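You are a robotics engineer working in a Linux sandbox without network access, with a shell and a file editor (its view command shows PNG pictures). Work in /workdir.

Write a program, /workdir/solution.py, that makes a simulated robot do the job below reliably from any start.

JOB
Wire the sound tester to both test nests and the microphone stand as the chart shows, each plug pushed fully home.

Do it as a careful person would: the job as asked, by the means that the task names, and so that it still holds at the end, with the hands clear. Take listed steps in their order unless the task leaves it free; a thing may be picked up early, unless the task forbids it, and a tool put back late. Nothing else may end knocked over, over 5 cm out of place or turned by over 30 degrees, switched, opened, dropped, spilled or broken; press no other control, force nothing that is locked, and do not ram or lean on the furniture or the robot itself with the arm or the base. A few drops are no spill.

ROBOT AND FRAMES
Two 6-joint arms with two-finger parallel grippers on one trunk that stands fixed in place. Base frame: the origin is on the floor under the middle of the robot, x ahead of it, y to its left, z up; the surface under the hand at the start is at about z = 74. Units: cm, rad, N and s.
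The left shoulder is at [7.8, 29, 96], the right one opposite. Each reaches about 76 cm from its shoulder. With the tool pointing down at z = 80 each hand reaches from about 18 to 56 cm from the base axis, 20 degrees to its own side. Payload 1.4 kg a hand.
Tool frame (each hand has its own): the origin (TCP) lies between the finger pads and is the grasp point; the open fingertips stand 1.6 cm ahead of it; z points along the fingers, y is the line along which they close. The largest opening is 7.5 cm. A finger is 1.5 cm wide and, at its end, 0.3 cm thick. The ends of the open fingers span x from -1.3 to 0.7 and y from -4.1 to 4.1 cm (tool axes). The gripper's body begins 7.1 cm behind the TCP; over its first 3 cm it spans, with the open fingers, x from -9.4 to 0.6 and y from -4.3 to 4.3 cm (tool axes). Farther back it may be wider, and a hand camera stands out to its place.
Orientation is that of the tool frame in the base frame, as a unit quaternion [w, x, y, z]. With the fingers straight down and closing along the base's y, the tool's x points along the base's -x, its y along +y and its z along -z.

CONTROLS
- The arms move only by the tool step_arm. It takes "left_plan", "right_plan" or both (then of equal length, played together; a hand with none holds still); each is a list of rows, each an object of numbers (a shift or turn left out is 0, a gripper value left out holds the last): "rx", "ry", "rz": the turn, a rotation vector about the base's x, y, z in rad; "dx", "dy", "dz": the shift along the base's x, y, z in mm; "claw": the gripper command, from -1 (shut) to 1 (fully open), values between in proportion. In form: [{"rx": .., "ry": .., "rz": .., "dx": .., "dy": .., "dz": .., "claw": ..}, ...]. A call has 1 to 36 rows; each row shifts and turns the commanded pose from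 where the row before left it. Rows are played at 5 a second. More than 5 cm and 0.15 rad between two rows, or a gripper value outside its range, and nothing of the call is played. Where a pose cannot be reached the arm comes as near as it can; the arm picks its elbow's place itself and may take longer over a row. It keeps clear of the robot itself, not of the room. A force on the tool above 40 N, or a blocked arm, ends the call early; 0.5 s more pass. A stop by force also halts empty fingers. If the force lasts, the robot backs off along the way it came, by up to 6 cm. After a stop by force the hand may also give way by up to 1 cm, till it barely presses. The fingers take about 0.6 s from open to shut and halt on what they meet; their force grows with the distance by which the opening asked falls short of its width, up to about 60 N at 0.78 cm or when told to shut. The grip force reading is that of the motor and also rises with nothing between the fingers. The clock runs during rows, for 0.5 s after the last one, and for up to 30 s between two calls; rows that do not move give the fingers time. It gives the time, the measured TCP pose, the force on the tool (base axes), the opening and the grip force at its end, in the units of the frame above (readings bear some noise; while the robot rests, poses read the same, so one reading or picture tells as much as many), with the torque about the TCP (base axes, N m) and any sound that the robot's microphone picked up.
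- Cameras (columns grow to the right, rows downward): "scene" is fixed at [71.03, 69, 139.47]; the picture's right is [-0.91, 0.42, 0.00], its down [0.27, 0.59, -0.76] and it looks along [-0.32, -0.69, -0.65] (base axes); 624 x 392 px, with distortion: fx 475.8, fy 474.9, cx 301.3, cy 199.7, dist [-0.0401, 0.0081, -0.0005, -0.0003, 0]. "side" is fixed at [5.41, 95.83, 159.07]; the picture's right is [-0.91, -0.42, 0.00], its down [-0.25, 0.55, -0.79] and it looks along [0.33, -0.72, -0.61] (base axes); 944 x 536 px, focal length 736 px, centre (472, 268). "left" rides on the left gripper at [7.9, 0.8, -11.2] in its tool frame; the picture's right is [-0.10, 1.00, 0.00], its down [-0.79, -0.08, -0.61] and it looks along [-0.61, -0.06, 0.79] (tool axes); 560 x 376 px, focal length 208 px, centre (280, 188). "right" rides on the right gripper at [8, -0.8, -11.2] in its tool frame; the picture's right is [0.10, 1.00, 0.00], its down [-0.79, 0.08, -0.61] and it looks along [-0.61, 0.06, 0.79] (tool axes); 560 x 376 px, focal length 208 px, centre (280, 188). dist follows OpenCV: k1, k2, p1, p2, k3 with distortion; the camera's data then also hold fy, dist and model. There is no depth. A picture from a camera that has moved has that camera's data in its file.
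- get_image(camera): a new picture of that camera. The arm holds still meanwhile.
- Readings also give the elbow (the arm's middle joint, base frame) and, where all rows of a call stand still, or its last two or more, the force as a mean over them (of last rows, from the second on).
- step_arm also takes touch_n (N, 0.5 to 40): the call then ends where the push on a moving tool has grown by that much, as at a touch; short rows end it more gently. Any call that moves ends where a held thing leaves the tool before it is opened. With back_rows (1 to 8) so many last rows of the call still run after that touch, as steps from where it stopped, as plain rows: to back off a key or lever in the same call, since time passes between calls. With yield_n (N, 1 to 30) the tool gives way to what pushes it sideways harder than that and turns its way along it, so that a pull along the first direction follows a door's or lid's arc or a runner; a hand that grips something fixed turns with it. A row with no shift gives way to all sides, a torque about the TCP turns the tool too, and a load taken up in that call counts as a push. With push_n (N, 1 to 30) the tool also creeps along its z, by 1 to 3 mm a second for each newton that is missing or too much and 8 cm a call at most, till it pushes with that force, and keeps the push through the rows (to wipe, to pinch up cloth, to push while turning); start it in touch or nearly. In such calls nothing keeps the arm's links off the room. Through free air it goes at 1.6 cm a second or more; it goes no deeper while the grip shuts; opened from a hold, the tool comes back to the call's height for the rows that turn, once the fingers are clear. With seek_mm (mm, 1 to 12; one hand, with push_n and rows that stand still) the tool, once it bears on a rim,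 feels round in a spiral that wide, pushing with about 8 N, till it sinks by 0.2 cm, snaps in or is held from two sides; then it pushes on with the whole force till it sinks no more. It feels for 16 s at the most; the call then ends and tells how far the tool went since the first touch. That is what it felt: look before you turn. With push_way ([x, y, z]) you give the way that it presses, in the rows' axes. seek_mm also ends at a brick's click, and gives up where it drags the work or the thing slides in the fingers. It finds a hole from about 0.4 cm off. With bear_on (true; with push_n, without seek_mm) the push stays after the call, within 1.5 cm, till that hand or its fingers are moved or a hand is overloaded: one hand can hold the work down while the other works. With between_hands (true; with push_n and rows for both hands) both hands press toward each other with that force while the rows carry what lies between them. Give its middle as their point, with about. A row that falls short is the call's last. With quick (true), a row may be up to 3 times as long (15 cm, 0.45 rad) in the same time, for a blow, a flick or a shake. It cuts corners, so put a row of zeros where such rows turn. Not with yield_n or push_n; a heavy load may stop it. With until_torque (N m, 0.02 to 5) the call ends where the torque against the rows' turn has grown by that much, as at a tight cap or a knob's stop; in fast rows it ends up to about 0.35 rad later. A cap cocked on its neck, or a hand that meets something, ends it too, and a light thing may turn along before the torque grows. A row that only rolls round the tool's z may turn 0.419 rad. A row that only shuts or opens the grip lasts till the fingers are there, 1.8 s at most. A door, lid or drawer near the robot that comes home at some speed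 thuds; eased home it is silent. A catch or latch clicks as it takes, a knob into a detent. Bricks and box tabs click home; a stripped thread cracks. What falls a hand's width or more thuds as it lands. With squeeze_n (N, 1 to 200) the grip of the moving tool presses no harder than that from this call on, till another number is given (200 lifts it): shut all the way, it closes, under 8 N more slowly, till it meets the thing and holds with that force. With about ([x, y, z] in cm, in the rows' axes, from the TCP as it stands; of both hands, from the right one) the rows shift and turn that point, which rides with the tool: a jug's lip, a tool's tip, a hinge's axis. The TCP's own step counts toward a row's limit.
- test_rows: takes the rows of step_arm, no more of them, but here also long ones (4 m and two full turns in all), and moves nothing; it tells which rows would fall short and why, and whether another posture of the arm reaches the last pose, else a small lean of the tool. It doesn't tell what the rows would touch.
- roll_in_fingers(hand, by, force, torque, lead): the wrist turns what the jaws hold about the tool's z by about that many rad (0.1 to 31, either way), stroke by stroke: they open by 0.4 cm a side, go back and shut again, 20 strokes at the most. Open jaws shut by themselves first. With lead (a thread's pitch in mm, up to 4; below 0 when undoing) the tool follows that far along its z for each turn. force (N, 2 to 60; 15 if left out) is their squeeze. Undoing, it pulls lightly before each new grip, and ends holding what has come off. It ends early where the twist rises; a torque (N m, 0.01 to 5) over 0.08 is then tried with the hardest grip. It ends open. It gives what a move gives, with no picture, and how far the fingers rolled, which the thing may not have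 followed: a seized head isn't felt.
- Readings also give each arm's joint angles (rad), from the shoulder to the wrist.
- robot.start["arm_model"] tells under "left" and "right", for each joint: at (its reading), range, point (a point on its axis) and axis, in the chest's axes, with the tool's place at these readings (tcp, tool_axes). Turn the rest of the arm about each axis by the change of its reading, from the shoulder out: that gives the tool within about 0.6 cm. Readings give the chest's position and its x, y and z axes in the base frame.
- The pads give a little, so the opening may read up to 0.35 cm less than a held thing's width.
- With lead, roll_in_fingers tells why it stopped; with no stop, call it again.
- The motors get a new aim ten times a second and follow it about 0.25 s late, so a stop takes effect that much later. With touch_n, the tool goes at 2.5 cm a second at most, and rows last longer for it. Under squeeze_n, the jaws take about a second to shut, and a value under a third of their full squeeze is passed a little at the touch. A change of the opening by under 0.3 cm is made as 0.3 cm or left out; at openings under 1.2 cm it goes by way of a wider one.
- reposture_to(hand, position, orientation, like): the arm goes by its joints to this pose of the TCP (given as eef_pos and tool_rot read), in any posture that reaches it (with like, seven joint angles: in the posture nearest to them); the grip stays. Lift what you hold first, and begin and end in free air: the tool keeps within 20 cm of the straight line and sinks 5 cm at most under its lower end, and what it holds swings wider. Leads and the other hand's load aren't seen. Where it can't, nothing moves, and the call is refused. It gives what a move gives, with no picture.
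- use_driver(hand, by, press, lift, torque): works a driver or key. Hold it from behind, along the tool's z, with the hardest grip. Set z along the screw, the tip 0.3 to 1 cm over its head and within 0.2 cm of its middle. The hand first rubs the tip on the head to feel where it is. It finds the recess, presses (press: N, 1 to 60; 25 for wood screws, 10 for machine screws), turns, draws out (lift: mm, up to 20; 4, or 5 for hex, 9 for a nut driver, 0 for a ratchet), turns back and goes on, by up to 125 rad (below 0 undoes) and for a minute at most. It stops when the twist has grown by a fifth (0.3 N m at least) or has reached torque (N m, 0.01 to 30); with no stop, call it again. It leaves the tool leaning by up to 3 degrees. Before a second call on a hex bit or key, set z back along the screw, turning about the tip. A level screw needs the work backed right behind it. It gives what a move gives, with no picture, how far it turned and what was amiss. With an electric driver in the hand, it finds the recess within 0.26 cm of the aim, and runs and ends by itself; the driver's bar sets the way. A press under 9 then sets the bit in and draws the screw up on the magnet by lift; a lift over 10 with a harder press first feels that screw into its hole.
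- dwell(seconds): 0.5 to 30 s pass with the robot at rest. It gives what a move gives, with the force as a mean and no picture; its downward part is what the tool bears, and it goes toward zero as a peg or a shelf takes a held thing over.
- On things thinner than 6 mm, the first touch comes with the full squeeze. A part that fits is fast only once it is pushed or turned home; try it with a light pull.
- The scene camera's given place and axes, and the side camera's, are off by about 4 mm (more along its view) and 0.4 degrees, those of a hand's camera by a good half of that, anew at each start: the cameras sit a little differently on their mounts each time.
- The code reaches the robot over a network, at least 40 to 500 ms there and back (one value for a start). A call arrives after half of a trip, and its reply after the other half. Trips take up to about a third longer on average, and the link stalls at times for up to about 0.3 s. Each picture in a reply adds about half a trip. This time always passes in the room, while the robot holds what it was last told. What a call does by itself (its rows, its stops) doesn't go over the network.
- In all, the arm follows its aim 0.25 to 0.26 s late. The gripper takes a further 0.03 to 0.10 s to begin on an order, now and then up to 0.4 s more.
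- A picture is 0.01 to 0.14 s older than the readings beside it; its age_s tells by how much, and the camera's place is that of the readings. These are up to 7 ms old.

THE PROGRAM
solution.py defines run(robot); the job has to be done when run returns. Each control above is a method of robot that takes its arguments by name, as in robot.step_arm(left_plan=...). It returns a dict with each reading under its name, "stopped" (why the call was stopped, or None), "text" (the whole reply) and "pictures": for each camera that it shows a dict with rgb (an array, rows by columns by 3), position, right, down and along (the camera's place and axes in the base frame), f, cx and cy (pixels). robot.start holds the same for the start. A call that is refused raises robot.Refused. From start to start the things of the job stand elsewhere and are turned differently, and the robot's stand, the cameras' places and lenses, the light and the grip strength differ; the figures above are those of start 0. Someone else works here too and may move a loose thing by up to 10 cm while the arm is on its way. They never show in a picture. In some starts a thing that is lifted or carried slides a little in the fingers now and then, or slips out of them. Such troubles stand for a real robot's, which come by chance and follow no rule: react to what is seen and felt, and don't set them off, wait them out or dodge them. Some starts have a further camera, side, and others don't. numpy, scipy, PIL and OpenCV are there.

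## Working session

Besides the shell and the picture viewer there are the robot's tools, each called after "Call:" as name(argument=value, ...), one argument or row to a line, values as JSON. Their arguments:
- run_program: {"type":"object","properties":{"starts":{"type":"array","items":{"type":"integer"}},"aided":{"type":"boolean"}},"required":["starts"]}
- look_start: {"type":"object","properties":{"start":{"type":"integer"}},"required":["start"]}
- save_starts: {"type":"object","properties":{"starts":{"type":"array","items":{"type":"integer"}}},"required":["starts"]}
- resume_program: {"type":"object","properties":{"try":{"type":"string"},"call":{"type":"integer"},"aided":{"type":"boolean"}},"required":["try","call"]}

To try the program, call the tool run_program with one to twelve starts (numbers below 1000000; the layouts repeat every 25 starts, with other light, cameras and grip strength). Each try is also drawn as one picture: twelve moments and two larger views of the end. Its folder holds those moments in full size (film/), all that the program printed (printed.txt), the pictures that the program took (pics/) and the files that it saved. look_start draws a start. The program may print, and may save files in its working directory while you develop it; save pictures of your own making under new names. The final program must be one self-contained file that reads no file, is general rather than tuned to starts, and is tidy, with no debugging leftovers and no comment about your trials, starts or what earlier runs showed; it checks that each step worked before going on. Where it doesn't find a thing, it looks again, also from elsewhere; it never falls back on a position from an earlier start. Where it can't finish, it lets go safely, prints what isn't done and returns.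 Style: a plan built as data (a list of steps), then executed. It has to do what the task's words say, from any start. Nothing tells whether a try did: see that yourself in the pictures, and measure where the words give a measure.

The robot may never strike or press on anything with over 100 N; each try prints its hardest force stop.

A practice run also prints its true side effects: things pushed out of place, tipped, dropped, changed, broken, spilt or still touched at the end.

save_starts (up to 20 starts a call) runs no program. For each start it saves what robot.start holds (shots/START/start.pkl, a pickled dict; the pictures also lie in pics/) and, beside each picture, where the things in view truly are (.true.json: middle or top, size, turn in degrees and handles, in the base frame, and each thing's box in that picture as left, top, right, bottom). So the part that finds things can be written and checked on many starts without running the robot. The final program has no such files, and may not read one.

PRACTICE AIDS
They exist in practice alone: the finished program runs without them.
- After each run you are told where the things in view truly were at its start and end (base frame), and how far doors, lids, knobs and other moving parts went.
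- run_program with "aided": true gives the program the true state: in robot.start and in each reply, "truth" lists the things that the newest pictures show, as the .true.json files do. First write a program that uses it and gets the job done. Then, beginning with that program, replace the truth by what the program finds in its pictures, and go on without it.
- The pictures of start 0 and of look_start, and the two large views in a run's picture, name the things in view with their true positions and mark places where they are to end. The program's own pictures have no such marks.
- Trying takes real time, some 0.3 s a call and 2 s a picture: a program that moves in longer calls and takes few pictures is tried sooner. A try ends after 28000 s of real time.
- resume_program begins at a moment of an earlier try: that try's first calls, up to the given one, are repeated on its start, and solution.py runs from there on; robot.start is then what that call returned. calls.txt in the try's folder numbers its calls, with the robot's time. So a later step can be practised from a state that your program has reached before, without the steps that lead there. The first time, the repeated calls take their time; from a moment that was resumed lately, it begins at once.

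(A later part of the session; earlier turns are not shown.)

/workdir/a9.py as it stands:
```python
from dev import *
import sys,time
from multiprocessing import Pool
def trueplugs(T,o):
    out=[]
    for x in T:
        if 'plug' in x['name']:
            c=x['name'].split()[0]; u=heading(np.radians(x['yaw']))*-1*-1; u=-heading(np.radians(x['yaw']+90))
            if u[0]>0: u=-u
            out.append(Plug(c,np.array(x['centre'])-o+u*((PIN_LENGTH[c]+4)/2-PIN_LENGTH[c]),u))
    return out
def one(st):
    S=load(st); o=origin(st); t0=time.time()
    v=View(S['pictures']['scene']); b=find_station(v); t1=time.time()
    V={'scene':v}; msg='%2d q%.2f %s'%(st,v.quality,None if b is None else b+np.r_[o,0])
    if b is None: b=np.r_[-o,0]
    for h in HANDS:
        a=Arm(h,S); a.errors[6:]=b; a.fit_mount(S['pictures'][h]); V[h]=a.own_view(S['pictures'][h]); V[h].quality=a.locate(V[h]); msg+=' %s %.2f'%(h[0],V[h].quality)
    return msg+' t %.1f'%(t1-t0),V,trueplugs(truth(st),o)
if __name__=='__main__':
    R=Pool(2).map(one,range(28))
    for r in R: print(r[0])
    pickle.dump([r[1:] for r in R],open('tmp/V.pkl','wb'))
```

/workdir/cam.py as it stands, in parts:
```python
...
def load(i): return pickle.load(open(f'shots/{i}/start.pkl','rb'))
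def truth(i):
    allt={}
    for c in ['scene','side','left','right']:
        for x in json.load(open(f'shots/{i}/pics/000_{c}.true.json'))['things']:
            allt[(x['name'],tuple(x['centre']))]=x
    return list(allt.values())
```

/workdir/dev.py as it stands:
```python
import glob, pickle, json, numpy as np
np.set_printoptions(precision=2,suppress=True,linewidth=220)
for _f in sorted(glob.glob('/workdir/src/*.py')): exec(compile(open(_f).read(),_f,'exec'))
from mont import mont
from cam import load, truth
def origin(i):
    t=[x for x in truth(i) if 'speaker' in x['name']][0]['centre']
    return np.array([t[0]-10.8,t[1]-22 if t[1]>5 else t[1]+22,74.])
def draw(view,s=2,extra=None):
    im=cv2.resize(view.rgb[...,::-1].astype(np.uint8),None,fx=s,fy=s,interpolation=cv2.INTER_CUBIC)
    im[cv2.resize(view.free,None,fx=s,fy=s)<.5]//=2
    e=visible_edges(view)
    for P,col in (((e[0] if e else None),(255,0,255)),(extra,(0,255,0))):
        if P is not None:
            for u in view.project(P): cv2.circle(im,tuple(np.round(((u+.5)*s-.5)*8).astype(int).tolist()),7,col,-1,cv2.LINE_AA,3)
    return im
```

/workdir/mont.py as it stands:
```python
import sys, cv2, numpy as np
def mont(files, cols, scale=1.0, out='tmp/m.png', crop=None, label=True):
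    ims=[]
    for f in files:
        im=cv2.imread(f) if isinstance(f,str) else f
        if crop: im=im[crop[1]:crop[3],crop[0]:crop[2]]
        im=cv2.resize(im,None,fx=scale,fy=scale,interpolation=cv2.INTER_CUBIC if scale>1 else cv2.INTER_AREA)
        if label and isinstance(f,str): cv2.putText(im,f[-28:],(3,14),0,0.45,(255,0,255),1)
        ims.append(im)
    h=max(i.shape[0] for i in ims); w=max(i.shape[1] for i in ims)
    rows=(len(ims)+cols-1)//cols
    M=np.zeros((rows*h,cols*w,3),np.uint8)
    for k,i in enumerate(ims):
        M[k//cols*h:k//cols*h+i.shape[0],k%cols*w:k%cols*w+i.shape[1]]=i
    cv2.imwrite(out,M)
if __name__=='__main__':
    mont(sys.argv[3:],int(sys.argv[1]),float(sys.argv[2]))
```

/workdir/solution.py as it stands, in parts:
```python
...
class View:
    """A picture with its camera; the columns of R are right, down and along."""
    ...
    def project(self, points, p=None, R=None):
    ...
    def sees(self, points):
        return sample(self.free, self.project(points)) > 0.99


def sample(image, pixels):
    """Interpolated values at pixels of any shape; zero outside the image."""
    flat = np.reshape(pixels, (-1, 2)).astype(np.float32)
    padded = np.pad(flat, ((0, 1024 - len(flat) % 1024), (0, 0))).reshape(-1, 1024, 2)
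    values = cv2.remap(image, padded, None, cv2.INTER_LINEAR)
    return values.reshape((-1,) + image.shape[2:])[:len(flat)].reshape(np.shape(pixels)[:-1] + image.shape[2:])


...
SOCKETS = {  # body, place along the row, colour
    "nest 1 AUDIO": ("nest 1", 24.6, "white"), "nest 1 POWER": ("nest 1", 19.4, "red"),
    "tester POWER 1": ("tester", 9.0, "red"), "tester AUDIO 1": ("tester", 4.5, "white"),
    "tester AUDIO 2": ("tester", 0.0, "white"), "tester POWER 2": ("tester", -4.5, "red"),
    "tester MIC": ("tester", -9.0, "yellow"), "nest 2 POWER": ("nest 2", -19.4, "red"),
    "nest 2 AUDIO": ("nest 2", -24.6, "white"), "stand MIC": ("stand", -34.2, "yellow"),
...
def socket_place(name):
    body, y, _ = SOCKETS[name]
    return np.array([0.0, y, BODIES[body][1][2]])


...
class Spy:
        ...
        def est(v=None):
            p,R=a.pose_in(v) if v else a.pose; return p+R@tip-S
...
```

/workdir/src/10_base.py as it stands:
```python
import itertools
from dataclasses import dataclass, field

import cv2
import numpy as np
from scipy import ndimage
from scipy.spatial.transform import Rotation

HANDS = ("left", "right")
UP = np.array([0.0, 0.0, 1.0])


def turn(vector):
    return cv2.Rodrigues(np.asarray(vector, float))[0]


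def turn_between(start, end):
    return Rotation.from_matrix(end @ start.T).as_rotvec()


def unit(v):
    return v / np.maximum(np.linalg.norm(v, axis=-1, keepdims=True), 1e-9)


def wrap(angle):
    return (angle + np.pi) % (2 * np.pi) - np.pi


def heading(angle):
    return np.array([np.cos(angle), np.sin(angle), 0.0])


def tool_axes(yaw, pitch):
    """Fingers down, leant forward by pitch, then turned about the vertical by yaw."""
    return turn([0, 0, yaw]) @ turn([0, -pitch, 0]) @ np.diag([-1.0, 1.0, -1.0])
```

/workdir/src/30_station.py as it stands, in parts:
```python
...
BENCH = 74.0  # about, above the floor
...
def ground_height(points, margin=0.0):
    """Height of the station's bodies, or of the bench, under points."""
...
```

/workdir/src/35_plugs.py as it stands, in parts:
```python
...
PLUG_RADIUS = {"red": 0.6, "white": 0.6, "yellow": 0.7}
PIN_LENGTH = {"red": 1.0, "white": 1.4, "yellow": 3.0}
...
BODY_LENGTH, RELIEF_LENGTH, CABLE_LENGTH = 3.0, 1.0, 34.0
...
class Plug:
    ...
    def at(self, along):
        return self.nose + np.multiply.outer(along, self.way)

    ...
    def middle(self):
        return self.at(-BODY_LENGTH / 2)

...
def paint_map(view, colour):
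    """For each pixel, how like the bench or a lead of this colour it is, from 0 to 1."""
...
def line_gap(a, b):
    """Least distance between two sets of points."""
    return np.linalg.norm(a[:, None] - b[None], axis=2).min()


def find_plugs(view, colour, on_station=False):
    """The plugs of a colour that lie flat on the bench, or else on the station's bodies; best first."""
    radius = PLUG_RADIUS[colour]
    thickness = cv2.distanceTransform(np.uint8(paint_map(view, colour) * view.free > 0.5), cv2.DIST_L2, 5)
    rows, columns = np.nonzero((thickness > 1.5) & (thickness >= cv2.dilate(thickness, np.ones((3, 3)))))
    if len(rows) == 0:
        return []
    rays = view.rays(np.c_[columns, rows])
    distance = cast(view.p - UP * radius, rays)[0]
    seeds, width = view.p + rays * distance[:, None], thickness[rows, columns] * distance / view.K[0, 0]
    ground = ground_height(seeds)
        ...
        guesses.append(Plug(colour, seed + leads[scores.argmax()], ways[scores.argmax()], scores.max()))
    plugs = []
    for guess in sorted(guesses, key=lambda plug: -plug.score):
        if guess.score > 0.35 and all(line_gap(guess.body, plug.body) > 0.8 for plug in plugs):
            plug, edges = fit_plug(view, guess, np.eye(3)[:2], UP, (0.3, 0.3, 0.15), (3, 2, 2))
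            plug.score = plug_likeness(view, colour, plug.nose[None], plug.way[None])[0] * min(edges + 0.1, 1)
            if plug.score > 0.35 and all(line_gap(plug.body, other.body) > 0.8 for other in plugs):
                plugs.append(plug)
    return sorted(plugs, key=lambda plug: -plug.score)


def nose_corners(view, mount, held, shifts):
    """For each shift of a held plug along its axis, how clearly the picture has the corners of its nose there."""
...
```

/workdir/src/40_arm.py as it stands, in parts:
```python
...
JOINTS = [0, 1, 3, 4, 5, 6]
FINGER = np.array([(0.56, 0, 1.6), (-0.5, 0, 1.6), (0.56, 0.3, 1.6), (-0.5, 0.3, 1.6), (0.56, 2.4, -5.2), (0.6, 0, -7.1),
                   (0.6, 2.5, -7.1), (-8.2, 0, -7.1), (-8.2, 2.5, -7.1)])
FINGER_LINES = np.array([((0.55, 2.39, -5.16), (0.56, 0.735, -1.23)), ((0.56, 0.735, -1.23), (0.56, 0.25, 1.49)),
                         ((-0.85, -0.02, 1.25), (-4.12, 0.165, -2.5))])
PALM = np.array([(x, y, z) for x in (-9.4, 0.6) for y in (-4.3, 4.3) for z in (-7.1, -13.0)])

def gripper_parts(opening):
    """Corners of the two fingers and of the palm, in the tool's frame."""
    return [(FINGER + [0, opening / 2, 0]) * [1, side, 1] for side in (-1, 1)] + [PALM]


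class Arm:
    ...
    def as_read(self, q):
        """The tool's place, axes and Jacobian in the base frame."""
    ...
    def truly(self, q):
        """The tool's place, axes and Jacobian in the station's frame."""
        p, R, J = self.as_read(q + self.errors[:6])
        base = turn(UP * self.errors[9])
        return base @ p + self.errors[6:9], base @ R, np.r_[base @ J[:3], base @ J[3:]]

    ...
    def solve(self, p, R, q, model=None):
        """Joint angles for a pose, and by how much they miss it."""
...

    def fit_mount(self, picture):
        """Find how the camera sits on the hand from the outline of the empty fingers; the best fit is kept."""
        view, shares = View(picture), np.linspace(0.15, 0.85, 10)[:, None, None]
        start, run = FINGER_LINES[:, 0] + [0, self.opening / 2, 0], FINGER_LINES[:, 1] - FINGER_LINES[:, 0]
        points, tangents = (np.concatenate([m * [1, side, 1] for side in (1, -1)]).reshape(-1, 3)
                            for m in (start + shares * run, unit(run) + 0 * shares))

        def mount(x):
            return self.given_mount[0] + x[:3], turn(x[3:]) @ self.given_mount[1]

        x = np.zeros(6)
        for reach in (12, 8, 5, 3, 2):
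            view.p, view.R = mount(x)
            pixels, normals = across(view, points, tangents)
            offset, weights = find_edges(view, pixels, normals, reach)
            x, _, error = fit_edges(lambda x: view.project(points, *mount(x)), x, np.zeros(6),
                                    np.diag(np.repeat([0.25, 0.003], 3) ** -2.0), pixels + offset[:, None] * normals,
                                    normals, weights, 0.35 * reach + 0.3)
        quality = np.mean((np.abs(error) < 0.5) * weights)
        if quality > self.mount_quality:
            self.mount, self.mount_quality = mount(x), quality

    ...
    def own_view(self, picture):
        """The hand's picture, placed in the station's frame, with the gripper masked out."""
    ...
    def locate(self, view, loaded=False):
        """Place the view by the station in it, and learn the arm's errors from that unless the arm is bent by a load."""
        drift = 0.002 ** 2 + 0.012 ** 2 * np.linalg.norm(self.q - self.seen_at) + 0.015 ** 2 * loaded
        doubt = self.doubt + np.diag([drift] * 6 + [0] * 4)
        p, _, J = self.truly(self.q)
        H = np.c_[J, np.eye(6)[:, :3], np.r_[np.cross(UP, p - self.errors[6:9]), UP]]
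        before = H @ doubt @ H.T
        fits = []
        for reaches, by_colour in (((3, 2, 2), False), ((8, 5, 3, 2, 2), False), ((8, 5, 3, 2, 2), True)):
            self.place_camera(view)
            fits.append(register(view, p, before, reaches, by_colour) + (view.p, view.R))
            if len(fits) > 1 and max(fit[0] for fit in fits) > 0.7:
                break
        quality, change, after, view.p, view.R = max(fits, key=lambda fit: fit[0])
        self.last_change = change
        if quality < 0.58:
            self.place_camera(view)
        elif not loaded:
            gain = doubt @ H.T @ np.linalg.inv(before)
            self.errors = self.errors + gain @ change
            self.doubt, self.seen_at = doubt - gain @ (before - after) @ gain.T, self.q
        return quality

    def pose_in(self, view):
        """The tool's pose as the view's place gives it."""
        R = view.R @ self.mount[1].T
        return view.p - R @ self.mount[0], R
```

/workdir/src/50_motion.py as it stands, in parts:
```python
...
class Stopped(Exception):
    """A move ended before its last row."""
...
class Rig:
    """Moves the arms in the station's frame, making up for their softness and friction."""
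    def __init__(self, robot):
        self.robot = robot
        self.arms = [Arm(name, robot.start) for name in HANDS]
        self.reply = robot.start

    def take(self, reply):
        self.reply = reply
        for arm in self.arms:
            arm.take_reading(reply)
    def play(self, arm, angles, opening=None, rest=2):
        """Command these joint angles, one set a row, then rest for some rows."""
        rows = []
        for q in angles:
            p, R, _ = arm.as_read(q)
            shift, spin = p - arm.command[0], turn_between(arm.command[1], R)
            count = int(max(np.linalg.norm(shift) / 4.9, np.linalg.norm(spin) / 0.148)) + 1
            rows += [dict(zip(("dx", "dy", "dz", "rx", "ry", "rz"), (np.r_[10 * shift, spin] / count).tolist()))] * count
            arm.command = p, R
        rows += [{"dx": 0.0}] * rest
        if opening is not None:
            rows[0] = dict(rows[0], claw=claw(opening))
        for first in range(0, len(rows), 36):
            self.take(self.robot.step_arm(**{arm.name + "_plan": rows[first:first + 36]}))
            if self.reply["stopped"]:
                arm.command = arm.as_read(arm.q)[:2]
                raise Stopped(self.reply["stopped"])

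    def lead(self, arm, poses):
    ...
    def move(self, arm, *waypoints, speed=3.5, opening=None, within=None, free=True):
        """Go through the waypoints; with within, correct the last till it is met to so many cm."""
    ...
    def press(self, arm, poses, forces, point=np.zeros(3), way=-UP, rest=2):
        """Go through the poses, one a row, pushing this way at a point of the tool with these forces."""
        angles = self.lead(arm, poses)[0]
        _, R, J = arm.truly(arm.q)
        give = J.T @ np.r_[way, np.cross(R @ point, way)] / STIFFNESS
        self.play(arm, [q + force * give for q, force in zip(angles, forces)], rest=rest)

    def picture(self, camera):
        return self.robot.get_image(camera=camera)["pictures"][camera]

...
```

```bash
cd /workdir && python3 - <<'EOF'
s=open('src/40_arm.py').read()
s=s.replace("        self.last_change = change\n","")
s=s.replace('''FINGER = np.array([(0.56, 0, 1.6), (-0.5, 0, 1.6), (0.56, 0.3, 1.6), (-0.5, 0.3, 1.6), (0.56, 2.4, -5.2), (0.6, 0, -7.1),
                   (0.6, 2.5, -7.1), (-8.2, 0, -7.1), (-8.2, 2.5, -7.1)])''','''FINGER = np.array([(0.56, 0, 1.6), (-0.5, 0, 1.6), (0.56, 0.3, 1.6), (-0.5, 0.3, 1.6), (0.56, 2.4, -5.2), (0.6, 0, -7.1),
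                   (0.6, 2.5, -7.1), (-8.2, 0, -7.1), (-8.2, 2.5, -7.1), (-2.4, 0.5, -0.5), (-4.1, 1.0, -2.5)])''')
s=s.replace("for z in (-7.1, -13.0)])","for z in (-7.1, -9.0, -11.0, -13.0)])")
s=s.replace('''    def fit_mount(self, picture):''','''    def from_base(self, point):
        return turn(UP * self.errors[9]) @ point + self.errors[6:9]

    def bearing(self, point):
        """The heading from the shoulder to a point."""
        x, y, _ = point - self.from_base(self.pivots[0])
        return np.arctan2(y, x)

    def reaches(self, pose, margin=0.05):
        q, miss = self.solve(*pose, self.zero)
        return miss < 0.05 and np.abs(q[:, None] - self.limits).min() > margin

    def fit_mount(self, picture):''')
open('src/40_arm.py','w').write(s)

s=open('src/50_motion.py').read()
s=s.replace('''        self.reply = robot.start

    def take(self, reply):
        self.reply = reply
''','''        self.snapped = False

    def take(self, reply):
        self.snapped |= "heard: snap" in reply["text"]
''')
s=s.replace("p, R, _ = arm.as_read(q)\n            shift","p, R, _ = arm.as_read(np.clip(q, *arm.limits.T))\n            shift")
s=s.replace('''            self.take(self.robot.step_arm(**{arm.name + "_plan": rows[first:first + 36]}))
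            if self.reply["stopped"]:
                arm.command = arm.as_read(arm.q)[:2]
                raise Stopped(self.reply["stopped"])
''','''            reply = self.robot.step_arm(**{arm.name + "_plan": rows[first:first + 36]})
            self.take(reply)
            if reply["stopped"]:
                arm.command = arm.as_read(arm.q)[:2]
                raise Stopped(reply["stopped"])
''')
open('src/50_motion.py','w').write(s)
EOF
cat > src/37_leads.py <<'EOF'


# ---------------------------------------------------------------- leads

CHART = [("nest 1 POWER", "tester POWER 1"), ("tester POWER 2", "nest 2 POWER"), ("tester MIC", "stand MIC"),
         ("nest 1 AUDIO", "tester AUDIO 1"), ("tester AUDIO 2", "nest 2 AUDIO")]
SURE = 0.62  # score of a plug that is surely one


class Lead:
    """The lead that is to join two sockets."""

    def __init__(self, sockets):
        self.sockets, self.colour = sockets, SOCKETS[sockets[0]][2]
        self.place = np.mean([socket_place(name) for name in sockets], 0)
        self.loose = [None, None]  # its unplugged ends, as last seen
        self.seated = []

    def strain(self, plug):
        """How far this end would be from a seated one, as a share of the cable's length."""
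        length = BODY_LENGTH + RELIEF_LENGTH
        return max([np.linalg.norm(socket_place(name) + UP * length - plug.at(-length)) for name in self.seated],
                   default=0) / CABLE_LENGTH

    def surprise(self, plugs):
        """How unlikely it is that these are its loose ends now; None stands for an end that isn't seen."""
        def rarity(*gaps):
            return np.log1p(sum(np.sum(np.square(gap)) for gap in gaps))

        def relation(a, b):
            axes = np.array([a.way, np.cross(UP, a.way)])
            return np.r_[axes @ (b.middle - a.middle), 3 * axes @ b.way]

        doubt = moved = 0
        for old, new in zip(self.loose, plugs):
            if new is None:
                doubt += 8
            else:
                doubt += 10 * max(0.75 - new.score, 0) + 10 * (self.strain(new) > 1.1)
                moved += (rarity(new.middle - old.middle, 2 * (new.way - old.way)) if old
                          else rarity((new.middle - self.place)[1] / 15))
        if len(plugs) == 2 and all(plugs):
            if all(self.loose):
                moved = min(moved, 2.5 + rarity(relation(*plugs) - relation(*self.loose)))
            else:  # a lead is laid out with its ends side by side
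                moved += rarity(np.abs(relation(*plugs)) - [0, 5, 3, 0])
        return doubt + moved


def share_out(leads, plugs):
    """The likeliest sharing of plugs among the loose ends of leads of their colour."""
    def shares(lead):
        picks = set(itertools.permutations([*range(len(plugs)), -1, -1], len(lead.loose)))
        return [(lead.surprise([(plugs + [None])[i] for i in pick]), pick) for pick in sorted(picks)]

    def cost(choice):
        taken = [i for _, pick in choice for i in pick if i >= 0]
        return sum(surprise for surprise, _ in choice) if len(set(taken)) == len(taken) else np.inf

    return [[(plugs + [None])[i] for i in pick] for _, pick in min(itertools.product(*map(shares, leads)), key=cost)]


def distinct(plugs):
    """The best of each set of sightings of one plug."""
    kept = []
    for plug in sorted(plugs, key=lambda plug: -plug.score):
        if all(line_gap(plug.body, other.body) > 0.9 for other in kept):
            kept.append(plug)
    return kept


def clutter(views, points):
    """For points on the bench: 1 where a lead lies, 0 where it is bare, and a half where no view shows it."""
    least = np.full(np.shape(points)[:-1], 2.0)
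    for view in views:
        leads = np.max([paint_map(view, colour) for colour in PLUG_RADIUS], 0)
        least = np.where(view.sees(points), np.minimum(least, sample(leads, view.project(points))), least)
    return np.where(least > 1, 0.5, least)


def beside(plug, alongs, asides):
    """A grid of points on the ground around a lying plug."""
    along, aside = (m.reshape(-1, 1) for m in np.meshgrid(alongs, asides))
    return plug.nose + along * plug.way + aside * np.cross(UP, plug.way) + UP * (0.25 - PLUG_RADIUS[plug.colour])


def crowding(views, plug):
    """How much lies where the fingers have to go."""
    return clutter(views, beside(plug, np.linspace(-2.8, -0.2, 9), [-1.6, -1.35, -1.1, 1.1, 1.35, 1.6])).mean()
EOF
cat > src/55_grips.py <<'EOF'


# ---------------------------------------------------------------- grips

OPEN = 2.6  # cm between the fingers on their way to a plug


@dataclass(frozen=True)
class Grip:
    """A way to take a lying plug from above."""
    pitch: float
    pin_ahead: bool = False

    def pose(self, plug):
        """The tool's pose with the fingertips on the ground on both sides of the plug."""
        x, y, _ = plug.way if self.pin_ahead else -plug.way
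        R = tool_axes(np.arctan2(y, x), self.pitch)
        p = plug.middle - 1.1 * R[:, 2]
        p[2] = plug.middle[2] - PLUG_RADIUS[plug.colour] - (FINGER[:2] @ R[2]).min() + 0.1
        return p, R

    def fits(self, arm, plug, margin=0.05):
        p, R = self.pose(plug)
        corners = p + np.concatenate(gripper_parts(OPEN)) @ R.T
        ground = np.maximum(ground_height(corners, 0.8), 9.0 * (np.hypot(corners[:, 0], np.abs(corners[:, 1] + 5).clip(30) - 30) < 1.5))
        return ((corners[:, 2] > ground + 0.5)[ground > plug.middle[2]].all()
                and arm.reaches((p, R), margin) and arm.reaches((p + 6 * UP, R), 0.01))


PLUGGING_GRIP = Grip(np.radians(-32))  # with the plug upright, the hand and its camera then clear the bench
CARRYING_GRIPS = [Grip(pitch, pin_ahead) for pitch in (0.0, 0.3, -0.3, 0.6) for pin_ahead in (False, True)]


def plugging_axes(arm, socket):
    return tool_axes(arm.bearing(socket_place(socket)), PLUGGING_GRIP.pitch + np.pi / 2)


def free_spots(views, lead, plug):
    """Poses on the bench at which to lay a plug down, the best first."""
    spots, costs = [], []
    for x, y, yaw in itertools.product(np.arange(-29, -17, 1.5), np.arange(-38, 31, 2.0), (-0.5, -0.25, 0, 0.25, 0.5)):
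        spot = Plug(plug.colour, np.array([x, y, PLUG_RADIUS[plug.colour]]), -heading(yaw), plug.score)
        if abs(y - plug.nose[1]) < 30 and lead.strain(spot) < 0.92:
            spots.append(spot)
            costs.append(0.1 * np.linalg.norm(spot.nose - plug.nose) + 0.05 * abs(y - lead.place[1]) + 0.5 * abs(yaw)
                         + 0.5 * np.linalg.norm(spot.way - plug.way) + 15 * max(lead.strain(spot) - 0.75, 0))
    areas = np.array([beside(spot, np.arange(-4, 2, 0.4), np.arange(-2.4, 2.5, 0.4)) for spot in spots])
    return [spots[i] for i in np.argsort(costs + 40 * clutter(views, areas).mean(1))]
EOF
cat > src/60_job.py <<'EOF'


# ---------------------------------------------------------------- the job

LOOKOUTS = [(-19, 14, 21), (-19, -20, 21), (-14, -3, 17), (-24, -3, 18), (-16, 28, 19), (-16, -35, 19)]


class Setback(Exception):
    """A step didn't work and has to be tried afresh."""


class Job(Rig):
    def __init__(self, robot):
        super().__init__(robot)
        self.leads = [Lead(sockets) for sockets in CHART]
        self.views = []  # of the bench as it is now
        self.fixed_cameras = [name for name in robot.start["pictures"] if name not in HANDS]

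    # ------------------------------------------------------------ getting about

    def travel(self, arm, p, R, opening=OPEN):
        """Take a hand to a pose over the top of everything, after clearing the other out of its way."""
        other = self.arms[arm.side > 0]
        if arm.side * (min(p[1], arm.pose[0][1], key=lambda y: arm.side * y) - other.pose[0][1]) < 30:
            self.park(other)
        now, axes = arm.pose
        floor = ground_height(now) + 14
        self.move(arm, *[(now + UP * (floor - now[2]), axes)] * int(now[2] < floor - 2),
                  *[(p + UP * (14 - p[2]), R)] * int(p[2] < 12), (p, R), opening=opening)

    def park(self, arm):
        p = arm.from_base(np.array([24.0, arm.side * 38, BENCH + 24]))
        now, axes = arm.pose
        if np.linalg.norm(now - p) > 3:
            self.move(arm, (now + UP * max(14 - now[2], 0), axes), (p, tool_axes(arm.errors[9] + arm.side * 0.3, 0)))

    def arms_near(self, point):
        return sorted(self.arms, key=lambda arm: abs(wrap(arm.bearing(point) - arm.errors[9])))

    def look_from(self, place, pitches=(-0.1, 0.1, 0.3), arm=None):
        p = np.array(place, float)
        arm = arm or self.arms_near(p)[0]
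        poses = [(p, tool_axes(0, pitch)) for pitch in pitches]
        self.travel(arm, *next((pose for pose in poses if arm.reaches(pose)), poses[-1]))
        return self.look(arm)

    # ------------------------------------------------------------ finding things

    def locate_station(self):
        pictures = self.robot.start["pictures"]
        for arm in self.arms:
            arm.fit_mount(pictures[arm.name])
        for reach in (None, 24, 36):
            if reach:
                for arm in self.arms:
                    self.move(arm, (np.array([reach, arm.side * (60 - reach), BENCH + 24]), tool_axes(0, 0.2)))
                pictures = {name: self.picture(name) for name in pictures}
            views = [View(pictures[name]) for name in self.fixed_cameras]
            views += [arm.own_view(pictures[arm.name]) for arm in self.arms]
            base = next((base for base in map(find_station, views) if base is not None), None)
            if base is not None:
                self.views = []
                for arm in self.arms:
                    arm.errors[6:] = base
                    self.views.append(arm.own_view(pictures[arm.name]))
                    arm.locate(self.views[-1])
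                self.follow_leads([plug for view in self.views for plug in find_plugs(view)])
                return True
        return False

    def calibrate(self, arm):
        """Learn the arm's errors from a view of the station with the hand held as for plugging."""
        y = (arm.from_base(np.array([45.0, arm.side * 18, 0]))[1] - 3 + arm.side * 14) / 2
        self.travel(arm, np.array([-9, y, 16.0]), tool_axes(0, 1.0), opening=7.5)
        arm.fit_mount(self.picture(arm.name))
        return self.look(arm).quality > 0.58 or self.look_from((-14, y, 17), (0.5,), arm).quality > 0.58

    def follow_leads(self, plugs, colours=()):
        """Update the leads of each colour that is seen in full, and of these colours anyway; gives the former."""
        whole = set()
        for colour in PLUG_RADIUS:
            leads = [lead for lead in self.leads if lead.colour == colour]
            shares = share_out(leads, distinct(plug for plug in plugs if plug.colour == colour)[:6])
            if all(plug and plug.score > SURE for share in shares for plug in share):
                whole.add(colour)
            if colour in whole or colour in colours:
                for lead, share in zip(leads, shares):
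                    lead.loose = [new or old and replace(old, score=0.0) for old, new in zip(lead.loose, share)]
        return whole

    def survey(self, *wanted):
        """Look over the bench, from more and more places, till the loose ends of the wanted leads are found."""
        colours, plugs, self.views = {lead.colour for lead in wanted}, [], []
        for place in sorted(LOOKOUTS[:2], key=lambda place: abs(place[1] - wanted[0].place[1])) + LOOKOUTS[2:]:
            self.views.append(self.look_from(place))
            plugs += find_plugs(self.views[-1])
            if colours <= self.follow_leads(plugs):
                break
        else:
            self.follow_leads(plugs, colours)
        log('  survey', len(self.views), [round(v.quality, 2) for v in self.views], check_leads(self))  #D

    # ------------------------------------------------------------ handling plugs

    def touch_down(self, arm, p, R):
        self.move(arm, (p + 0.8 * UP, R), within=0.2)
        self.press(arm, [(p + height * UP, R) for height in (0.3, -0.1, -0.4)], [0, 1, 3])
        log('    contact', arm.pose[0] - p)  #D
        self.press(arm, [arm.pose], [1])

    def pick(self, arm, grip, lead, end):
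        """Take an end of a lead from where it lies; gives the plug in the tool's frame."""
        plug = lead.loose[end]
        p, R = grip.pose(plug)
        self.travel(arm, p + 5 * UP, R)
        view = self.look(arm)
        seen = find_plugs(view, [plug.colour], plug.middle[2] > 2)
        seen = min(seen, key=lambda new: np.linalg.norm(new.middle - plug.middle), default=None)
        if not seen or np.linalg.norm(seen.middle - plug.middle) > 3 or seen.way @ plug.way < 0.6:
            raise Setback("the plug isn't where it was")
        plug = lead.loose[end] = seen
        log('    above q%.2f' % view.quality, check_plug(plug), 'crowd %.2f' % crowding([view], plug))  #D
        if not grip.fits(arm, plug, 0.01):
            raise Setback("the plug has moved out of reach")
        p, R = grip.pose(plug)
        self.touch_down(arm, p, R)
        self.play(arm, [], opening=0, rest=5)
        held = plug.moved(-R.T @ p, R.T)
        log('    shut %.2f' % arm.opening)  #D
        if arm.opening < 2 * PLUG_RADIUS[plug.colour] - 0.4:
            raise Setback("the fingers missed the plug")
        return held

    def put_down(self, arm, grip, spot):
        p, R = grip.pose(spot)
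        now, axes = arm.pose
        height = max(4.0, now[2] - p[2] + 1, ground_height(now, 3.0) + 3)
        self.move(arm, (np.r_[now[:2], p[2] + height], axes), (p + height * UP, R), speed=2.5)
        self.touch_down(arm, p, R)
        self.play(arm, [], opening=OPEN, rest=4)
        self.move(arm, (p + 6 * UP, R), speed=2)

    def arms_for(self, socket):
        place = socket_place(socket)
        near, far = self.arms_near(place)
        able = abs(wrap(far.bearing(place) - far.errors[9])) < 0.68 and far.reaches((place + 4 * UP, plugging_axes(far, socket)))
        return [near, far] if able else [near]

    def find_spot(self, lead, plug, arms, carrier, grip):
        """A free spot to which the carrier can take a plug so that one of the arms can take it up for plugging."""
        spots = [spot for spot in free_spots(self.views, lead, plug) if np.linalg.norm(spot.nose - plug.nose) > 2]
        return next((spot for spot in spots[:400] if any(PLUGGING_GRIP.fits(arm, spot, 0.15) for arm in arms)
                     and grip.fits(carrier, spot)), None)

    def relocate(self, lead, end, arms):
        """Lay a plug down where it can be taken up for plugging."""
        plug = lead.loose[end]
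        for grip, arm in itertools.product(CARRYING_GRIPS, arms + [arm for arm in self.arms if arm not in arms]):
            spot = grip.fits(arm, plug, 0.12) and self.find_spot(lead, plug, arms, arm, grip)
            if spot:
                log('   relocate', arm.name, grip, check_plug(plug), '->', spot.nose, spot.way)  #D
                self.busy = arm
                self.pick(arm, grip, lead, end)
                self.put_down(arm, grip, spot)
                lead.loose[end] = spot
                return
        raise Setback("no hand can get at the plug")

    def connect(self, lead, socket):
        """Bring a loose end of the lead home in the socket."""
        arms, place = self.arms_for(socket), socket_place(socket)
        for _ in range(6):
            log('== %s t=%.0f' % (socket, SPY.time))  #D
            self.busy = None
            try:
                self.survey(lead)
                ends = [end for end, plug in enumerate(lead.loose) if plug and plug.score > 0]
                if not ends:
                    raise Setback("no loose end is in sight")
                ends.sort(key=lambda end: lead.loose[end].middle[1] * np.sign(lead.place[1] - place[1]))
                ready = [end for end in ends if crowding(self.views, lead.loose[end]) < 0.08
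                         and any(PLUGGING_GRIP.fits(arm, lead.loose[end], 0.08) for arm in arms)]
                end = ready[0] if ready else min(ends, key=lambda end: round(crowding(self.views, lead.loose[end]), 1))
                log('   ends', ends, 'ready', ready, 'crowd', [round(crowding(self.views, lead.loose[e]), 2) for e in ends])  #D
                if not ready:
                    self.relocate(lead, end, arms)
                self.busy = arm = next(arm for arm in arms if PLUGGING_GRIP.fits(arm, lead.loose[end], 0.06))
                held = self.pick(arm, PLUGGING_GRIP, lead, end)
                if Insertion(self, arm, held, socket).carry_out():
                    lead.seated.append(socket)
                    del lead.loose[end]
                    return True
                self.put_down(arm, PLUGGING_GRIP, self.find_spot(lead, lead.loose[end], arms, arm, PLUGGING_GRIP) or lead.loose[end])
            except (Setback, Stopped) as trouble:
                print(f"{socket}: {trouble}")
                log('   SETBACK', trouble)  #D
                self.recover()
        return False

    def recover(self):
        """Let go, rise, and bring each command back in step with its arm."""
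        for arm in self.arms:
            try:
                if arm is self.busy:
                    self.play(arm, [], opening=OPEN, rest=4)
                    p, R = arm.pose
                    self.move(arm, (p + UP * max(ground_height(p, 4.0) + 9 - p[2], 0), R), speed=1.5, free=False)
                p, R, _ = arm.as_read(arm.q)
                self.take(self.robot.reposture_to(hand=arm.name, position=p.tolist(),
                                                  orientation=np.roll(Rotation.from_matrix(R).as_quat(), 1).tolist()))
                arm.command = p, R
            except (Stopped, self.robot.Refused) as trouble:
                print(f"{arm.name} arm: {trouble}")


def run(robot):
    robot = spy(robot)  #D
    job = Job(robot)
    if not job.locate_station():
        print("Not done: the tester wasn't found.")
        return
    for arm in job.arms:
        job.calibrate(arm)
    job.survey(*job.leads)
    plan = []
    for lead in job.leads:
        y = np.mean([plug.middle[1] for plug in lead.loose if plug] or lead.place[1])
        plan += [(lead, socket) for socket in sorted(lead.sockets, key=lambda name: abs(socket_place(name)[1] - y))]
    for lead, socket in plan:
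        if not job.connect(lead, socket):
            print("Not done:", socket)
    for arm in job.arms:
        job.park(arm)
    finish(job)  #D
EOF
cat > src/58_insertion.py <<'EOF'


# ---------------------------------------------------------------- plugging in

class Insertion:
    """Takes a held plug from the bench into a socket.

    Offsets are those of the pin's tip from the socket: ahead in the arm's plane, aside, and up."""

    SHIFTS = np.arange(-0.8, 1.3, 0.025)
    AIMS = np.arange(-1.0, 1.01, 0.025)

    def __init__(self, rig, arm, held, socket):
        self.rig, self.arm, self.nominal, self.place = rig, arm, held, socket_place(socket)
        self.held, self.shift, self.corners = held, 0.0, []
        bearing = arm.bearing(self.place)
        self.axes = np.array([heading(bearing), heading(bearing + np.pi / 2), UP])
        self.R = plugging_axes(arm, socket)
        self.length = PIN_LENGTH[held.colour]

    def pose(self, offset, R=None):
        R = self.R if R is None else R
        return self.place + np.asarray(offset) @ self.axes - R @ self.held.tip, R

    def offset(self, pose=None):
        p, R = pose or self.arm.pose
        return self.axes @ (p + R @ self.held.tip - self.place)

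    def look(self, force=0.0):
        """The offset as the hand's camera shows it, else as the joints do."""
        view = self.rig.look(self.arm, loaded=force > 0)
        if self.arm.opening < 2 * PLUG_RADIUS[self.held.colour] - 0.4:
            raise Setback("the plug has slipped out")
        if not force:
            self.corners = self.corners[-1:] + [nose_corners(view, self.arm.mount, self.nominal, self.SHIFTS)]
            evidence = np.min(self.corners, 0) * np.where(np.abs(self.SHIFTS - self.shift) < 0.15, 1.0, 0.7)
            if evidence.max() > 12:
                self.shift = self.SHIFTS[evidence.argmax()]
                self.held = replace(self.nominal, nose=self.nominal.at(self.shift))
        offset = self.offset(self.arm.pose_in(view)) if view.quality > 0.58 else self.offset() + UP * 0.025 * force
        log('      F%2d q%.2f' % (force, view.quality), 'seen', offset, check_held(self, view))  #D
        return offset

    def approach(self):
        p, R = self.arm.pose
        self.rig.move(self.arm, (p + 7 * UP, R), speed=1.5)
        self.look()
        half_turned = tool_axes(self.arm.bearing(self.place), 0.4)
        self.rig.move(self.arm, self.pose((-16, 0, 5), half_turned), self.pose((-6, 0, 4)), speed=2.5)
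        self.look()
        self.rig.move(self.arm, self.pose((0, 0, 1.6)), speed=1.5)
        self.look()

    def line_up(self, ahead):
        """Bring the tip just over the socket. Sideways it is moved by the wrist, as the first joint has play."""
        aside = self.offset()[1]
        self.rig.move(self.arm, self.pose((ahead, aside if abs(aside) < 0.4 else 0, 0.9)), speed=1)
        for _ in range(4):
            aside = self.look()[1]
            if abs(aside) < 0.06:
                break
            _, R, J = self.arm.truly(self.arm.q)
            first_joint = np.linalg.solve(J, np.c_[np.r_[-aside * self.axes[1], 0, 0, 0], np.r_[np.cross(R @ self.held.tip, UP), UP]])[0]
            self.R = turn(UP * np.clip(-first_joint[0] / first_joint[1], -0.04, 0.04)) @ self.R
            self.rig.move(self.arm, self.pose((ahead, 0, self.offset()[2] - 0.1)))
        self.rig.move(self.arm, self.pose((ahead, self.offset()[1], 0.25)), speed=0.5)

    def push(self, offset, forces, wiggle=0.0):
        lean = 0.35 * np.clip((forces[-1] - 12) / 16, 0, 1)
        tilts = [wiggle * heading(angle) @ self.axes for angle in np.arange(6 * (wiggle > 0)) * np.pi / 2]
        poses = [self.pose(offset)] * len(forces) + [self.pose(offset, turn(tilt) @ self.R) for tilt in tilts + [np.zeros(3)]]
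        self.rig.press(self.arm, poses, np.pad(forces, (0, len(tilts) + 1), "edge"), self.held.tip, unit(lean * self.axes[0] - UP))

    def find_hole(self):
        """Set the tip down at the likeliest places in turn till it sinks in; gives the offset there, or None."""
        belief = np.exp(-0.5 * (self.AIMS / 0.12) ** 2) + 0.08 * np.exp(-0.5 * (self.AIMS / 0.4) ** 2)
        for _ in range(10):
            ahead = self.AIMS[ndimage.gaussian_filter1d(belief, 4).argmax()]
            self.line_up(ahead)
            offset = self.offset() * [0, 1, 0] + [ahead, 0, -0.2]
            log('     peck %.2f from' % ahead, self.offset())  #D
            self.push(offset, [0, 2, 4, 6])
            seen = self.look(6)
            if 0.1 < -seen[2] < 0.35:
                self.push(offset + [0, 0, -0.2], [8, 10], 0.02)
                seen = self.look(10)
            if -seen[2] >= 0.35:
                return np.r_[seen[0], self.offset()[1], seen[2]]
            belief = belief * (1 - 0.9 * np.exp(-((self.AIMS - seen[0]) / 0.16) ** 4 - (seen[1] / 0.16) ** 2))
            self.push(self.offset() * [1, 1, 0], [3, 0])
            self.rig.move(self.arm, self.pose(self.offset() * [1, 1, 0] + [0, 0, 1.3]), speed=0.7, free=False)
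        return None

    def push_home(self, offset):
        """Push harder and harder, following the plug down, till it snaps in."""
        force, depth = 10, -offset[2]
        for _ in range(16):
            if self.rig.snapped or force > 31:
                break
            self.push(np.r_[offset[:2], -min(depth + 0.3, self.length + 0.1)], [force - 1.5, force], 0.0015 * force * (force > 12))
            before, depth = depth, -self.look(force)[2]
            force += 3 * (depth - before < 0.25)
        log('     snapped', self.rig.snapped, force)  #D
        self.push(np.r_[offset[:2], -min(depth, self.length)], [0.6 * force, 0.3 * force, 0])
        return self.rig.snapped

    def withdraw(self):
        offset = self.offset()
        self.rig.play(self.arm, [], opening=2.2, rest=3)
        self.rig.move(self.arm, self.pose(offset + [-5, 0, 2]), speed=1.5, free=False)
        self.rig.move(self.arm, self.pose(offset + [-14, 0, 9], tool_axes(self.arm.bearing(self.place), 0.5)))

    def carry_out(self):
        """True if the plug is home and let go; else it is still held, clear of the station."""
        self.approach()
        self.rig.snapped = False
        try:
            offset = self.find_hole()
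            if offset is not None:
                self.push_home(offset)
        except Stopped as stop:
            print(stop)
        if self.rig.snapped:
            self.withdraw()
            return True
        offset = self.offset() * [1, 1, 0]
        self.rig.move(self.arm, self.pose(offset + [0, 0, 3]), speed=0.7, free=False)
        self.rig.move(self.arm, self.pose((-6, 0, 4)), self.pose((-18, 0, 5), tool_axes(self.arm.bearing(self.place), 0.2)), speed=2.5)
        return False
EOF
python3 - <<'EOF'
s=open('src/10_base.py').read()
s=s.replace("from dataclasses import dataclass, field","from dataclasses import dataclass, replace")
open('src/10_base.py','w').write(s)
s=open('src/35_plugs.py').read()
s=s.replace('''def find_plugs(view, colour, on_station=False):
    """The plugs of a colour that lie flat on the bench, or else on the station's bodies; best first."""
''','''def find_plugs(view, colours=tuple(PLUG_RADIUS), on_station=False):
    """The plugs that lie flat on the bench, or else on the station's bodies."""
    return [plug for colour in colours for plug in plugs_of_colour(view, colour, on_station)]


def plugs_of_colour(view, colour, on_station):
''')
s=s.replace("    return sorted(plugs, key=lambda plug: -plug.score)\n","    return plugs\n")
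open('src/35_plugs.py','w').write(s)
EOF
cat > exp/dbg.py <<'EOF'


import pickle, time
np.set_printoptions(precision=2,suppress=True,linewidth=220)
LOG=open('out.txt','w')
def log(*a): print(*a,file=LOG,flush=True)
SPY=None
def things(r):
    t=r.get('truth',[]); return t['things'] if isinstance(t,dict) else t
class Spy:
    def __init__(s,robot):
        s.r=robot; s.start=robot.start; s.Refused=robot.Refused; s.n=0; s.truth=things(robot.start); s.time=0; s.last=robot.start; s.keep=[]
        sp=[x for x in s.truth if 'speaker' in x['name']]
        s.o=np.array([sp[0]['centre'][0]-10.8,sp[0]['centre'][1]-22 if sp[0]['centre'][1]>5 else sp[0]['centre'][1]+22,74.]) if sp else None
    def __getattr__(s,k):
        def f(**kw):
            r=getattr(s.r,k)(**kw); s.n+=1
            if r.get('stopped'): log('STOP',s.n,r['stopped'])
            for l in r['text'].split('\n'):
                if not l.startswith(('left','right','chest','time')) and k!='get_image': log('     TEXT',s.n,l[:200])
                elif 'heard' in l: log('     TEXT',s.n,k,l[:200])
            if k=='get_image': s.truth=things(r); s.pic=s.n
            else: s.last=r; s.time=r['time']
            return r
        return f
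def spy(robot):
    global SPY
    SPY=Spy(robot); look=Rig.look
    def spied(self,arm,loaded=False):
        v=look(self,arm,loaded); SPY.keep.append(dict(n=SPY.n,arm=arm.name,p=v.p,R=v.R,q=v.quality,opening=arm.opening,mount=arm.mount,pose=arm.pose,truth=SPY.truth,o=SPY.o,errors=arm.errors,joints=arm.q))
        if len(SPY.keep)%10==0: pickle.dump(SPY.keep,open('keep.pkl','wb'))
        return v
    Rig.look=spied
    return SPY
def true_near(colour,point):
    T=[dict(x,c=np.array(x['centre'])-SPY.o) for x in SPY.truth if x['name']==colour+' plug'] if SPY.o is not None else []
    return min(T,key=lambda x:np.linalg.norm(x['c']-point),default=None)
def centre(p): return p.at((PIN_LENGTH[p.colour]-4)/2)
def check_plug(p):
    yaw=np.degrees(np.arctan2(-p.way[1],-p.way[0])); t=true_near(p.colour,centre(p))
    s='#%d %s(%.1f,%.1f,%d)%.2f'%(SPY.pic,p.colour[0],*p.nose[:2],yaw,p.score)
    if t: s+=' err %s %d tilt %d'%(centre(p)-t['c'],(yaw-t['yaw']-90+90)%180-90,t['tilt'])
    return s
def check_leads(job):
    return '#%d '%SPY.pic+' | '.join(l.colour[0]+' '+' '.join('-' if p is None else '(%.0f,%.0f,%d)%.1f'%(*p.nose[:2],np.degrees(np.arctan2(-p.way[1],-p.way[0])),p.score) for p in l.loose) for l in job.leads if l.loose)
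def check_held(ins,view):
    p,R=ins.arm.pose_in(view); est=ins.held.moved(p,R); t=true_near(est.colour,centre(est))
    s='#%d sh %.2f e%.0f op %.2f rd %s F %s rot %s'%(SPY.pic,ins.shift,ins.corners[-1].max(),ins.arm.opening,ins.offset(),(ins.axes@SPY.last[ins.arm.name+'_force']).round(),(ins.axes@np.degrees(turn_between(ins.R,R))).round(1))
    if t: s+=' | true-est %s tilt %d'%(ins.axes@(t['c']-centre(est)),t['tilt'])
    return s
def finish(job):
    pickle.dump(SPY.keep,open('keep.pkl','wb')); job.picture('scene')
    log('END t=%.0f'%SPY.time,[(l.sockets,len(l.seated)) for l in job.leads if l.loose])
    if SPY.o is not None: log(*['%s%s t%d'%(x['name'][0],np.array(x['centre'])-SPY.o,x['tilt']) for x in SPY.truth if 'plug' in x['name']])
EOF
cat > mk.sh <<'EOF'
#!/bin/bash
# mk.sh [d]  -> solution.py (d: with the logging lines)
cd /workdir
if [ -n "$1" ]; then cat src/*.py exp/dbg.py > solution.py; else cat src/*.py | grep -v '#D$' > solution.py; fi
python3 -m py_compile solution.py && wc -l solution.py
EOF
./mk.sh d; python3 -m pyflakes solution.py 2>&1 | head; python3 -c "
from dev import *
print(list(load(0)['pictures']))"
```

```text
1299 solution.py
python3.13: No module named pyflakes
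['scene', 'right', 'left', 'side']
```

```bash
cd /workdir && sed -i "s/^for _f in/log=lambda *a:None\nfor _f in/" dev.py && cat > a16.py <<'EOF'
from dev import *
from a9 import trueplugs
import time,sys
from multiprocessing import Pool
class R:
    Refused=Exception
def one(st):
    r=R(); r.start=load(st); t0=time.time(); job=Job(r); job.locate_station(); T=trueplugs(truth(st),origin(st)); out='%2d %.0fs '%(st,time.time()-t0)
    for lead in job.leads:
        ids=[int(np.argmin([np.linalg.norm(t.middle-p.middle) for t in T])) if p else -1 for p in lead.loose]
        out+='| %s%s '%(lead.colour[0],''.join(str(i) if i>=0 else '-' for i in ids))
        if all(lead.loose):
          for s,p in zip(sorted(lead.sockets,key=lambda n:SOCKETS[n][1]),sorted(lead.loose,key=lambda p:p.middle[1])):
            arms=job.arms_for(s); t0=time.time(); cr=crowding(job.views,p)
            if any(PLUGGING_GRIP.fits(a,p,.08) for a in arms): out+='D(%.2f) '%cr; continue
            for grip, arm in itertools.product(CARRYING_GRIPS, arms + [arm for arm in job.arms if arm not in arms]):
                spot = grip.fits(arm, p, 0.12) and job.find_spot(lead, p, arms, arm, grip)
                if spot: break
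            out+='%.1f>%.0f,%.0fs '%(grip.pitch,np.linalg.norm(spot.nose-p.nose),time.time()-t0) if spot else 'XXX '
    return out
if __name__=='__main__':
    for o in Pool(2).imap(one,range(25)): print(o)
EOF
OMP_NUM_THREADS=1 OPENBLAS_NUM_THREADS=1 timeout 570 python3 a16.py
```

```text
 0 6s | r01 0.3>8,0s 0.0>8,0s | r67 D(0.02) D(0.00) | y89 D(0.12) D(0.01) | w32 0.0>7,0s 0.0>11,0s | w54 D(0.11) D(0.03) 
 1 5s | r01 0.3>8,0s 0.0>8,0s | r67 D(0.02) D(0.04) | y98 0.0>10,0s D(0.23) | w23 D(0.04) 0.0>5,0s | w45 D(0.00) D(0.00) 
 2 6s | r01 D(0.21) D(0.13) | r76 D(0.00) D(0.01) | y98 0.0>7,0s 0.3>9,0s | w23 D(0.01) D(0.11) | w54 D(0.01) D(0.01) 
 3 6s | r10 0.3>7,0s 0.0>8,0s | r76 0.0>5,0s 0.0>10,0s | y-- | w32 D(0.01) D(0.02) | w54 D(0.01) D(0.00) 
 4 4s | r10 D(0.00) D(0.05) | r67 D(0.01) D(0.00) | y89 D(0.10) D(0.19) | w23 D(0.01) D(0.04) | w54 0.0>8,0s 0.0>12,0s 
 5 4s | r10 D(0.03) D(0.00) | r76 D(0.00) D(0.00) | y89 0.0>7,0s 0.0>11,0s | w45 D(0.00) D(0.00) | w23 0.0>13,0s 0.0>14,0s 
 6 5s | r01 D(0.02) D(0.07) | r67 0.0>6,0s 0.0>9,0s | y98 D(0.15) D(0.10) | w23 0.0>6,0s 0.0>12,0s | w45 0.0>4,0s D(0.05) 
 7 4s | r01 0.0>9,0s 0.0>6,0s | r67 0.0>5,0s 0.0>10,0s | y89 0.3>10,0s 0.0>7,0s | w32 D(0.02) D(0.03) | w45 D(0.00) D(0.00) 
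 8 5s | r10 0.0>6,0s 0.0>11,0s | r67 D(0.08) D(0.08) | y98 D(0.25) D(0.19) | w23 D(0.00) D(0.00) | w45 0.0>11,0s 0.0>7,0s 
 9 5s | r10 0.0>10,0s 0.0>14,0s | r67 D(0.08) D(0.05) | y89 D(0.10) D(0.01) | w-- | w-- 
10 4s | r01 D(0.00) D(0.01) | r76 D(0.01) D(0.03) | y89 0.0>9,0s 0.0>7,0s | w23 0.0>4,0s 0.0>7,0s | w45 0.0>14,0s 0.3>14,0s 
11 5s | r10 D(0.03) D(0.03) | r67 D(0.02) D(0.02) | y98 D(0.16) D(0.02) | w32 D(0.07) D(0.04) | w54 D(0.00) D(0.01) 
12 5s | r01 0.0>5,0s 0.0>8,0s | r67 D(0.02) 0.0>5,0s | y98 D(0.18) D(0.11) | w23 D(0.01) 0.0>4,0s | w45 0.0>6,0s D(0.01) 
13 5s | r10 0.0>6,0s 0.0>11,0s | r76 D(0.01) 0.0>4,0s | y98 D(0.17) D(0.11) | w23 D(0.03) D(0.06) | w45 0.0>3,0s D(0.00) 
14 5s | r01 0.0>6,0s 0.0>7,0s | r67 D(0.00) D(0.01) | y98 D(0.06) D(0.03) | w23 D(0.01) D(0.01) | w45 0.0>13,0s 0.0>12,0s 
15 7s | r01 0.0>8,0s 0.0>6,0s | r76 0.0>9,0s 0.0>13,0s | y89 D(0.03) D(0.00) | w32 D(0.01) D(0.01) | w45 D(0.00) D(0.00) 
16 5s | r01 D(0.01) D(0.03) | r67 D(0.00) 0.0>7,0s | y98 0.0>7,0s 0.3>8,0s | w32 0.0>6,0s 0.0>5,0s | w45 0.0>4,0s D(0.01) 
17 4s | r01 0.0>7,0s 0.0>4,0s | r67 0.0>8,0s D(0.03) | y89 D(0.02) D(0.04) | w54 D(0.04) D(0.05) | w23 0.0>14,0s 0.0>19,0s 
18 6s | r10 0.0>10,0s D(0.00) | r76 0.0>8,0s 0.0>9,0s | y89 0.0>10,0s 0.0>5,0s | w32 0.0>7,0s 0.0>11,0s | w54 D(0.00) D(0.00) 
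19 5s | r10 D(0.01) D(0.06) | r67 D(0.01) D(0.00) | y89 D(0.21) 0.0>4,0s | w32 0.0>5,0s 0.0>7,0s | w45 0.0>8,0s D(0.04) 
20 6s | r01 0.0>6,0s 0.0>7,0s | r76 D(0.02) D(0.00) | y98 0.0>4,0s 0.0>12,0s | w32 D(0.00) 0.0>6,0s | w45 0.0>15,0s 0.0>16,0s 
21 5s | r10 D(0.04) D(0.09) | r67 D(0.11) D(0.06) | y98 0.0>8,0s 0.3>7,0s | w32 0.0>6,0s D(0.00) | w54 D(0.00) 0.0>6,0s 
22 5s | r10 0.0>9,0s 0.0>8,0s | r76 0.0>5,0s 0.0>13,0s | y89 0.0>9,0s 0.0>6,0s | w23 D(0.02) D(0.05) | w54 D(0.03) D(0.00) 
23 6s | r10 0.0>7,0s 0.0>6,0s | r67 D(0.07) D(0.01) | y98 D(0.19) D(0.02) | w32 D(0.02) D(0.00) | w54 D(0.00) D(0.00) 
24 5s | r10 D(0.01) D(0.07) | r67 D(0.03) D(0.01) | y89 0.0>7,0s 0.0>6,0s | w23 D(0.01) 0.0>4,0s | w45 0.0>14,0s 0.0>15,0s 
```

```bash
cd /workdir && python3 - <<'EOF'
s=open('src/37_leads.py').read()
s=s.replace('''    """A grid of points on the ground around a lying plug."""''','''    """A grid of points around a lying plug."""''')
s=s.replace(" + UP * (0.25 - PLUG_RADIUS[plug.colour])\n","\n")
s=s.replace('''    return clutter(views, beside(plug, np.linspace(-2.8, -0.2, 9), [-1.6, -1.35, -1.1, 1.1, 1.35, 1.6])).mean()''','''    asides = np.outer([-1, 1], PLUG_RADIUS[plug.colour] + np.array([0.5, 0.75, 1.0]))
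    return clutter(views, beside(plug, np.linspace(-2.8, -0.2, 9), asides)).mean()''')
open('src/37_leads.py','w').write(s)
EOF
./mk.sh d
```

```text
1300 solution.py
```

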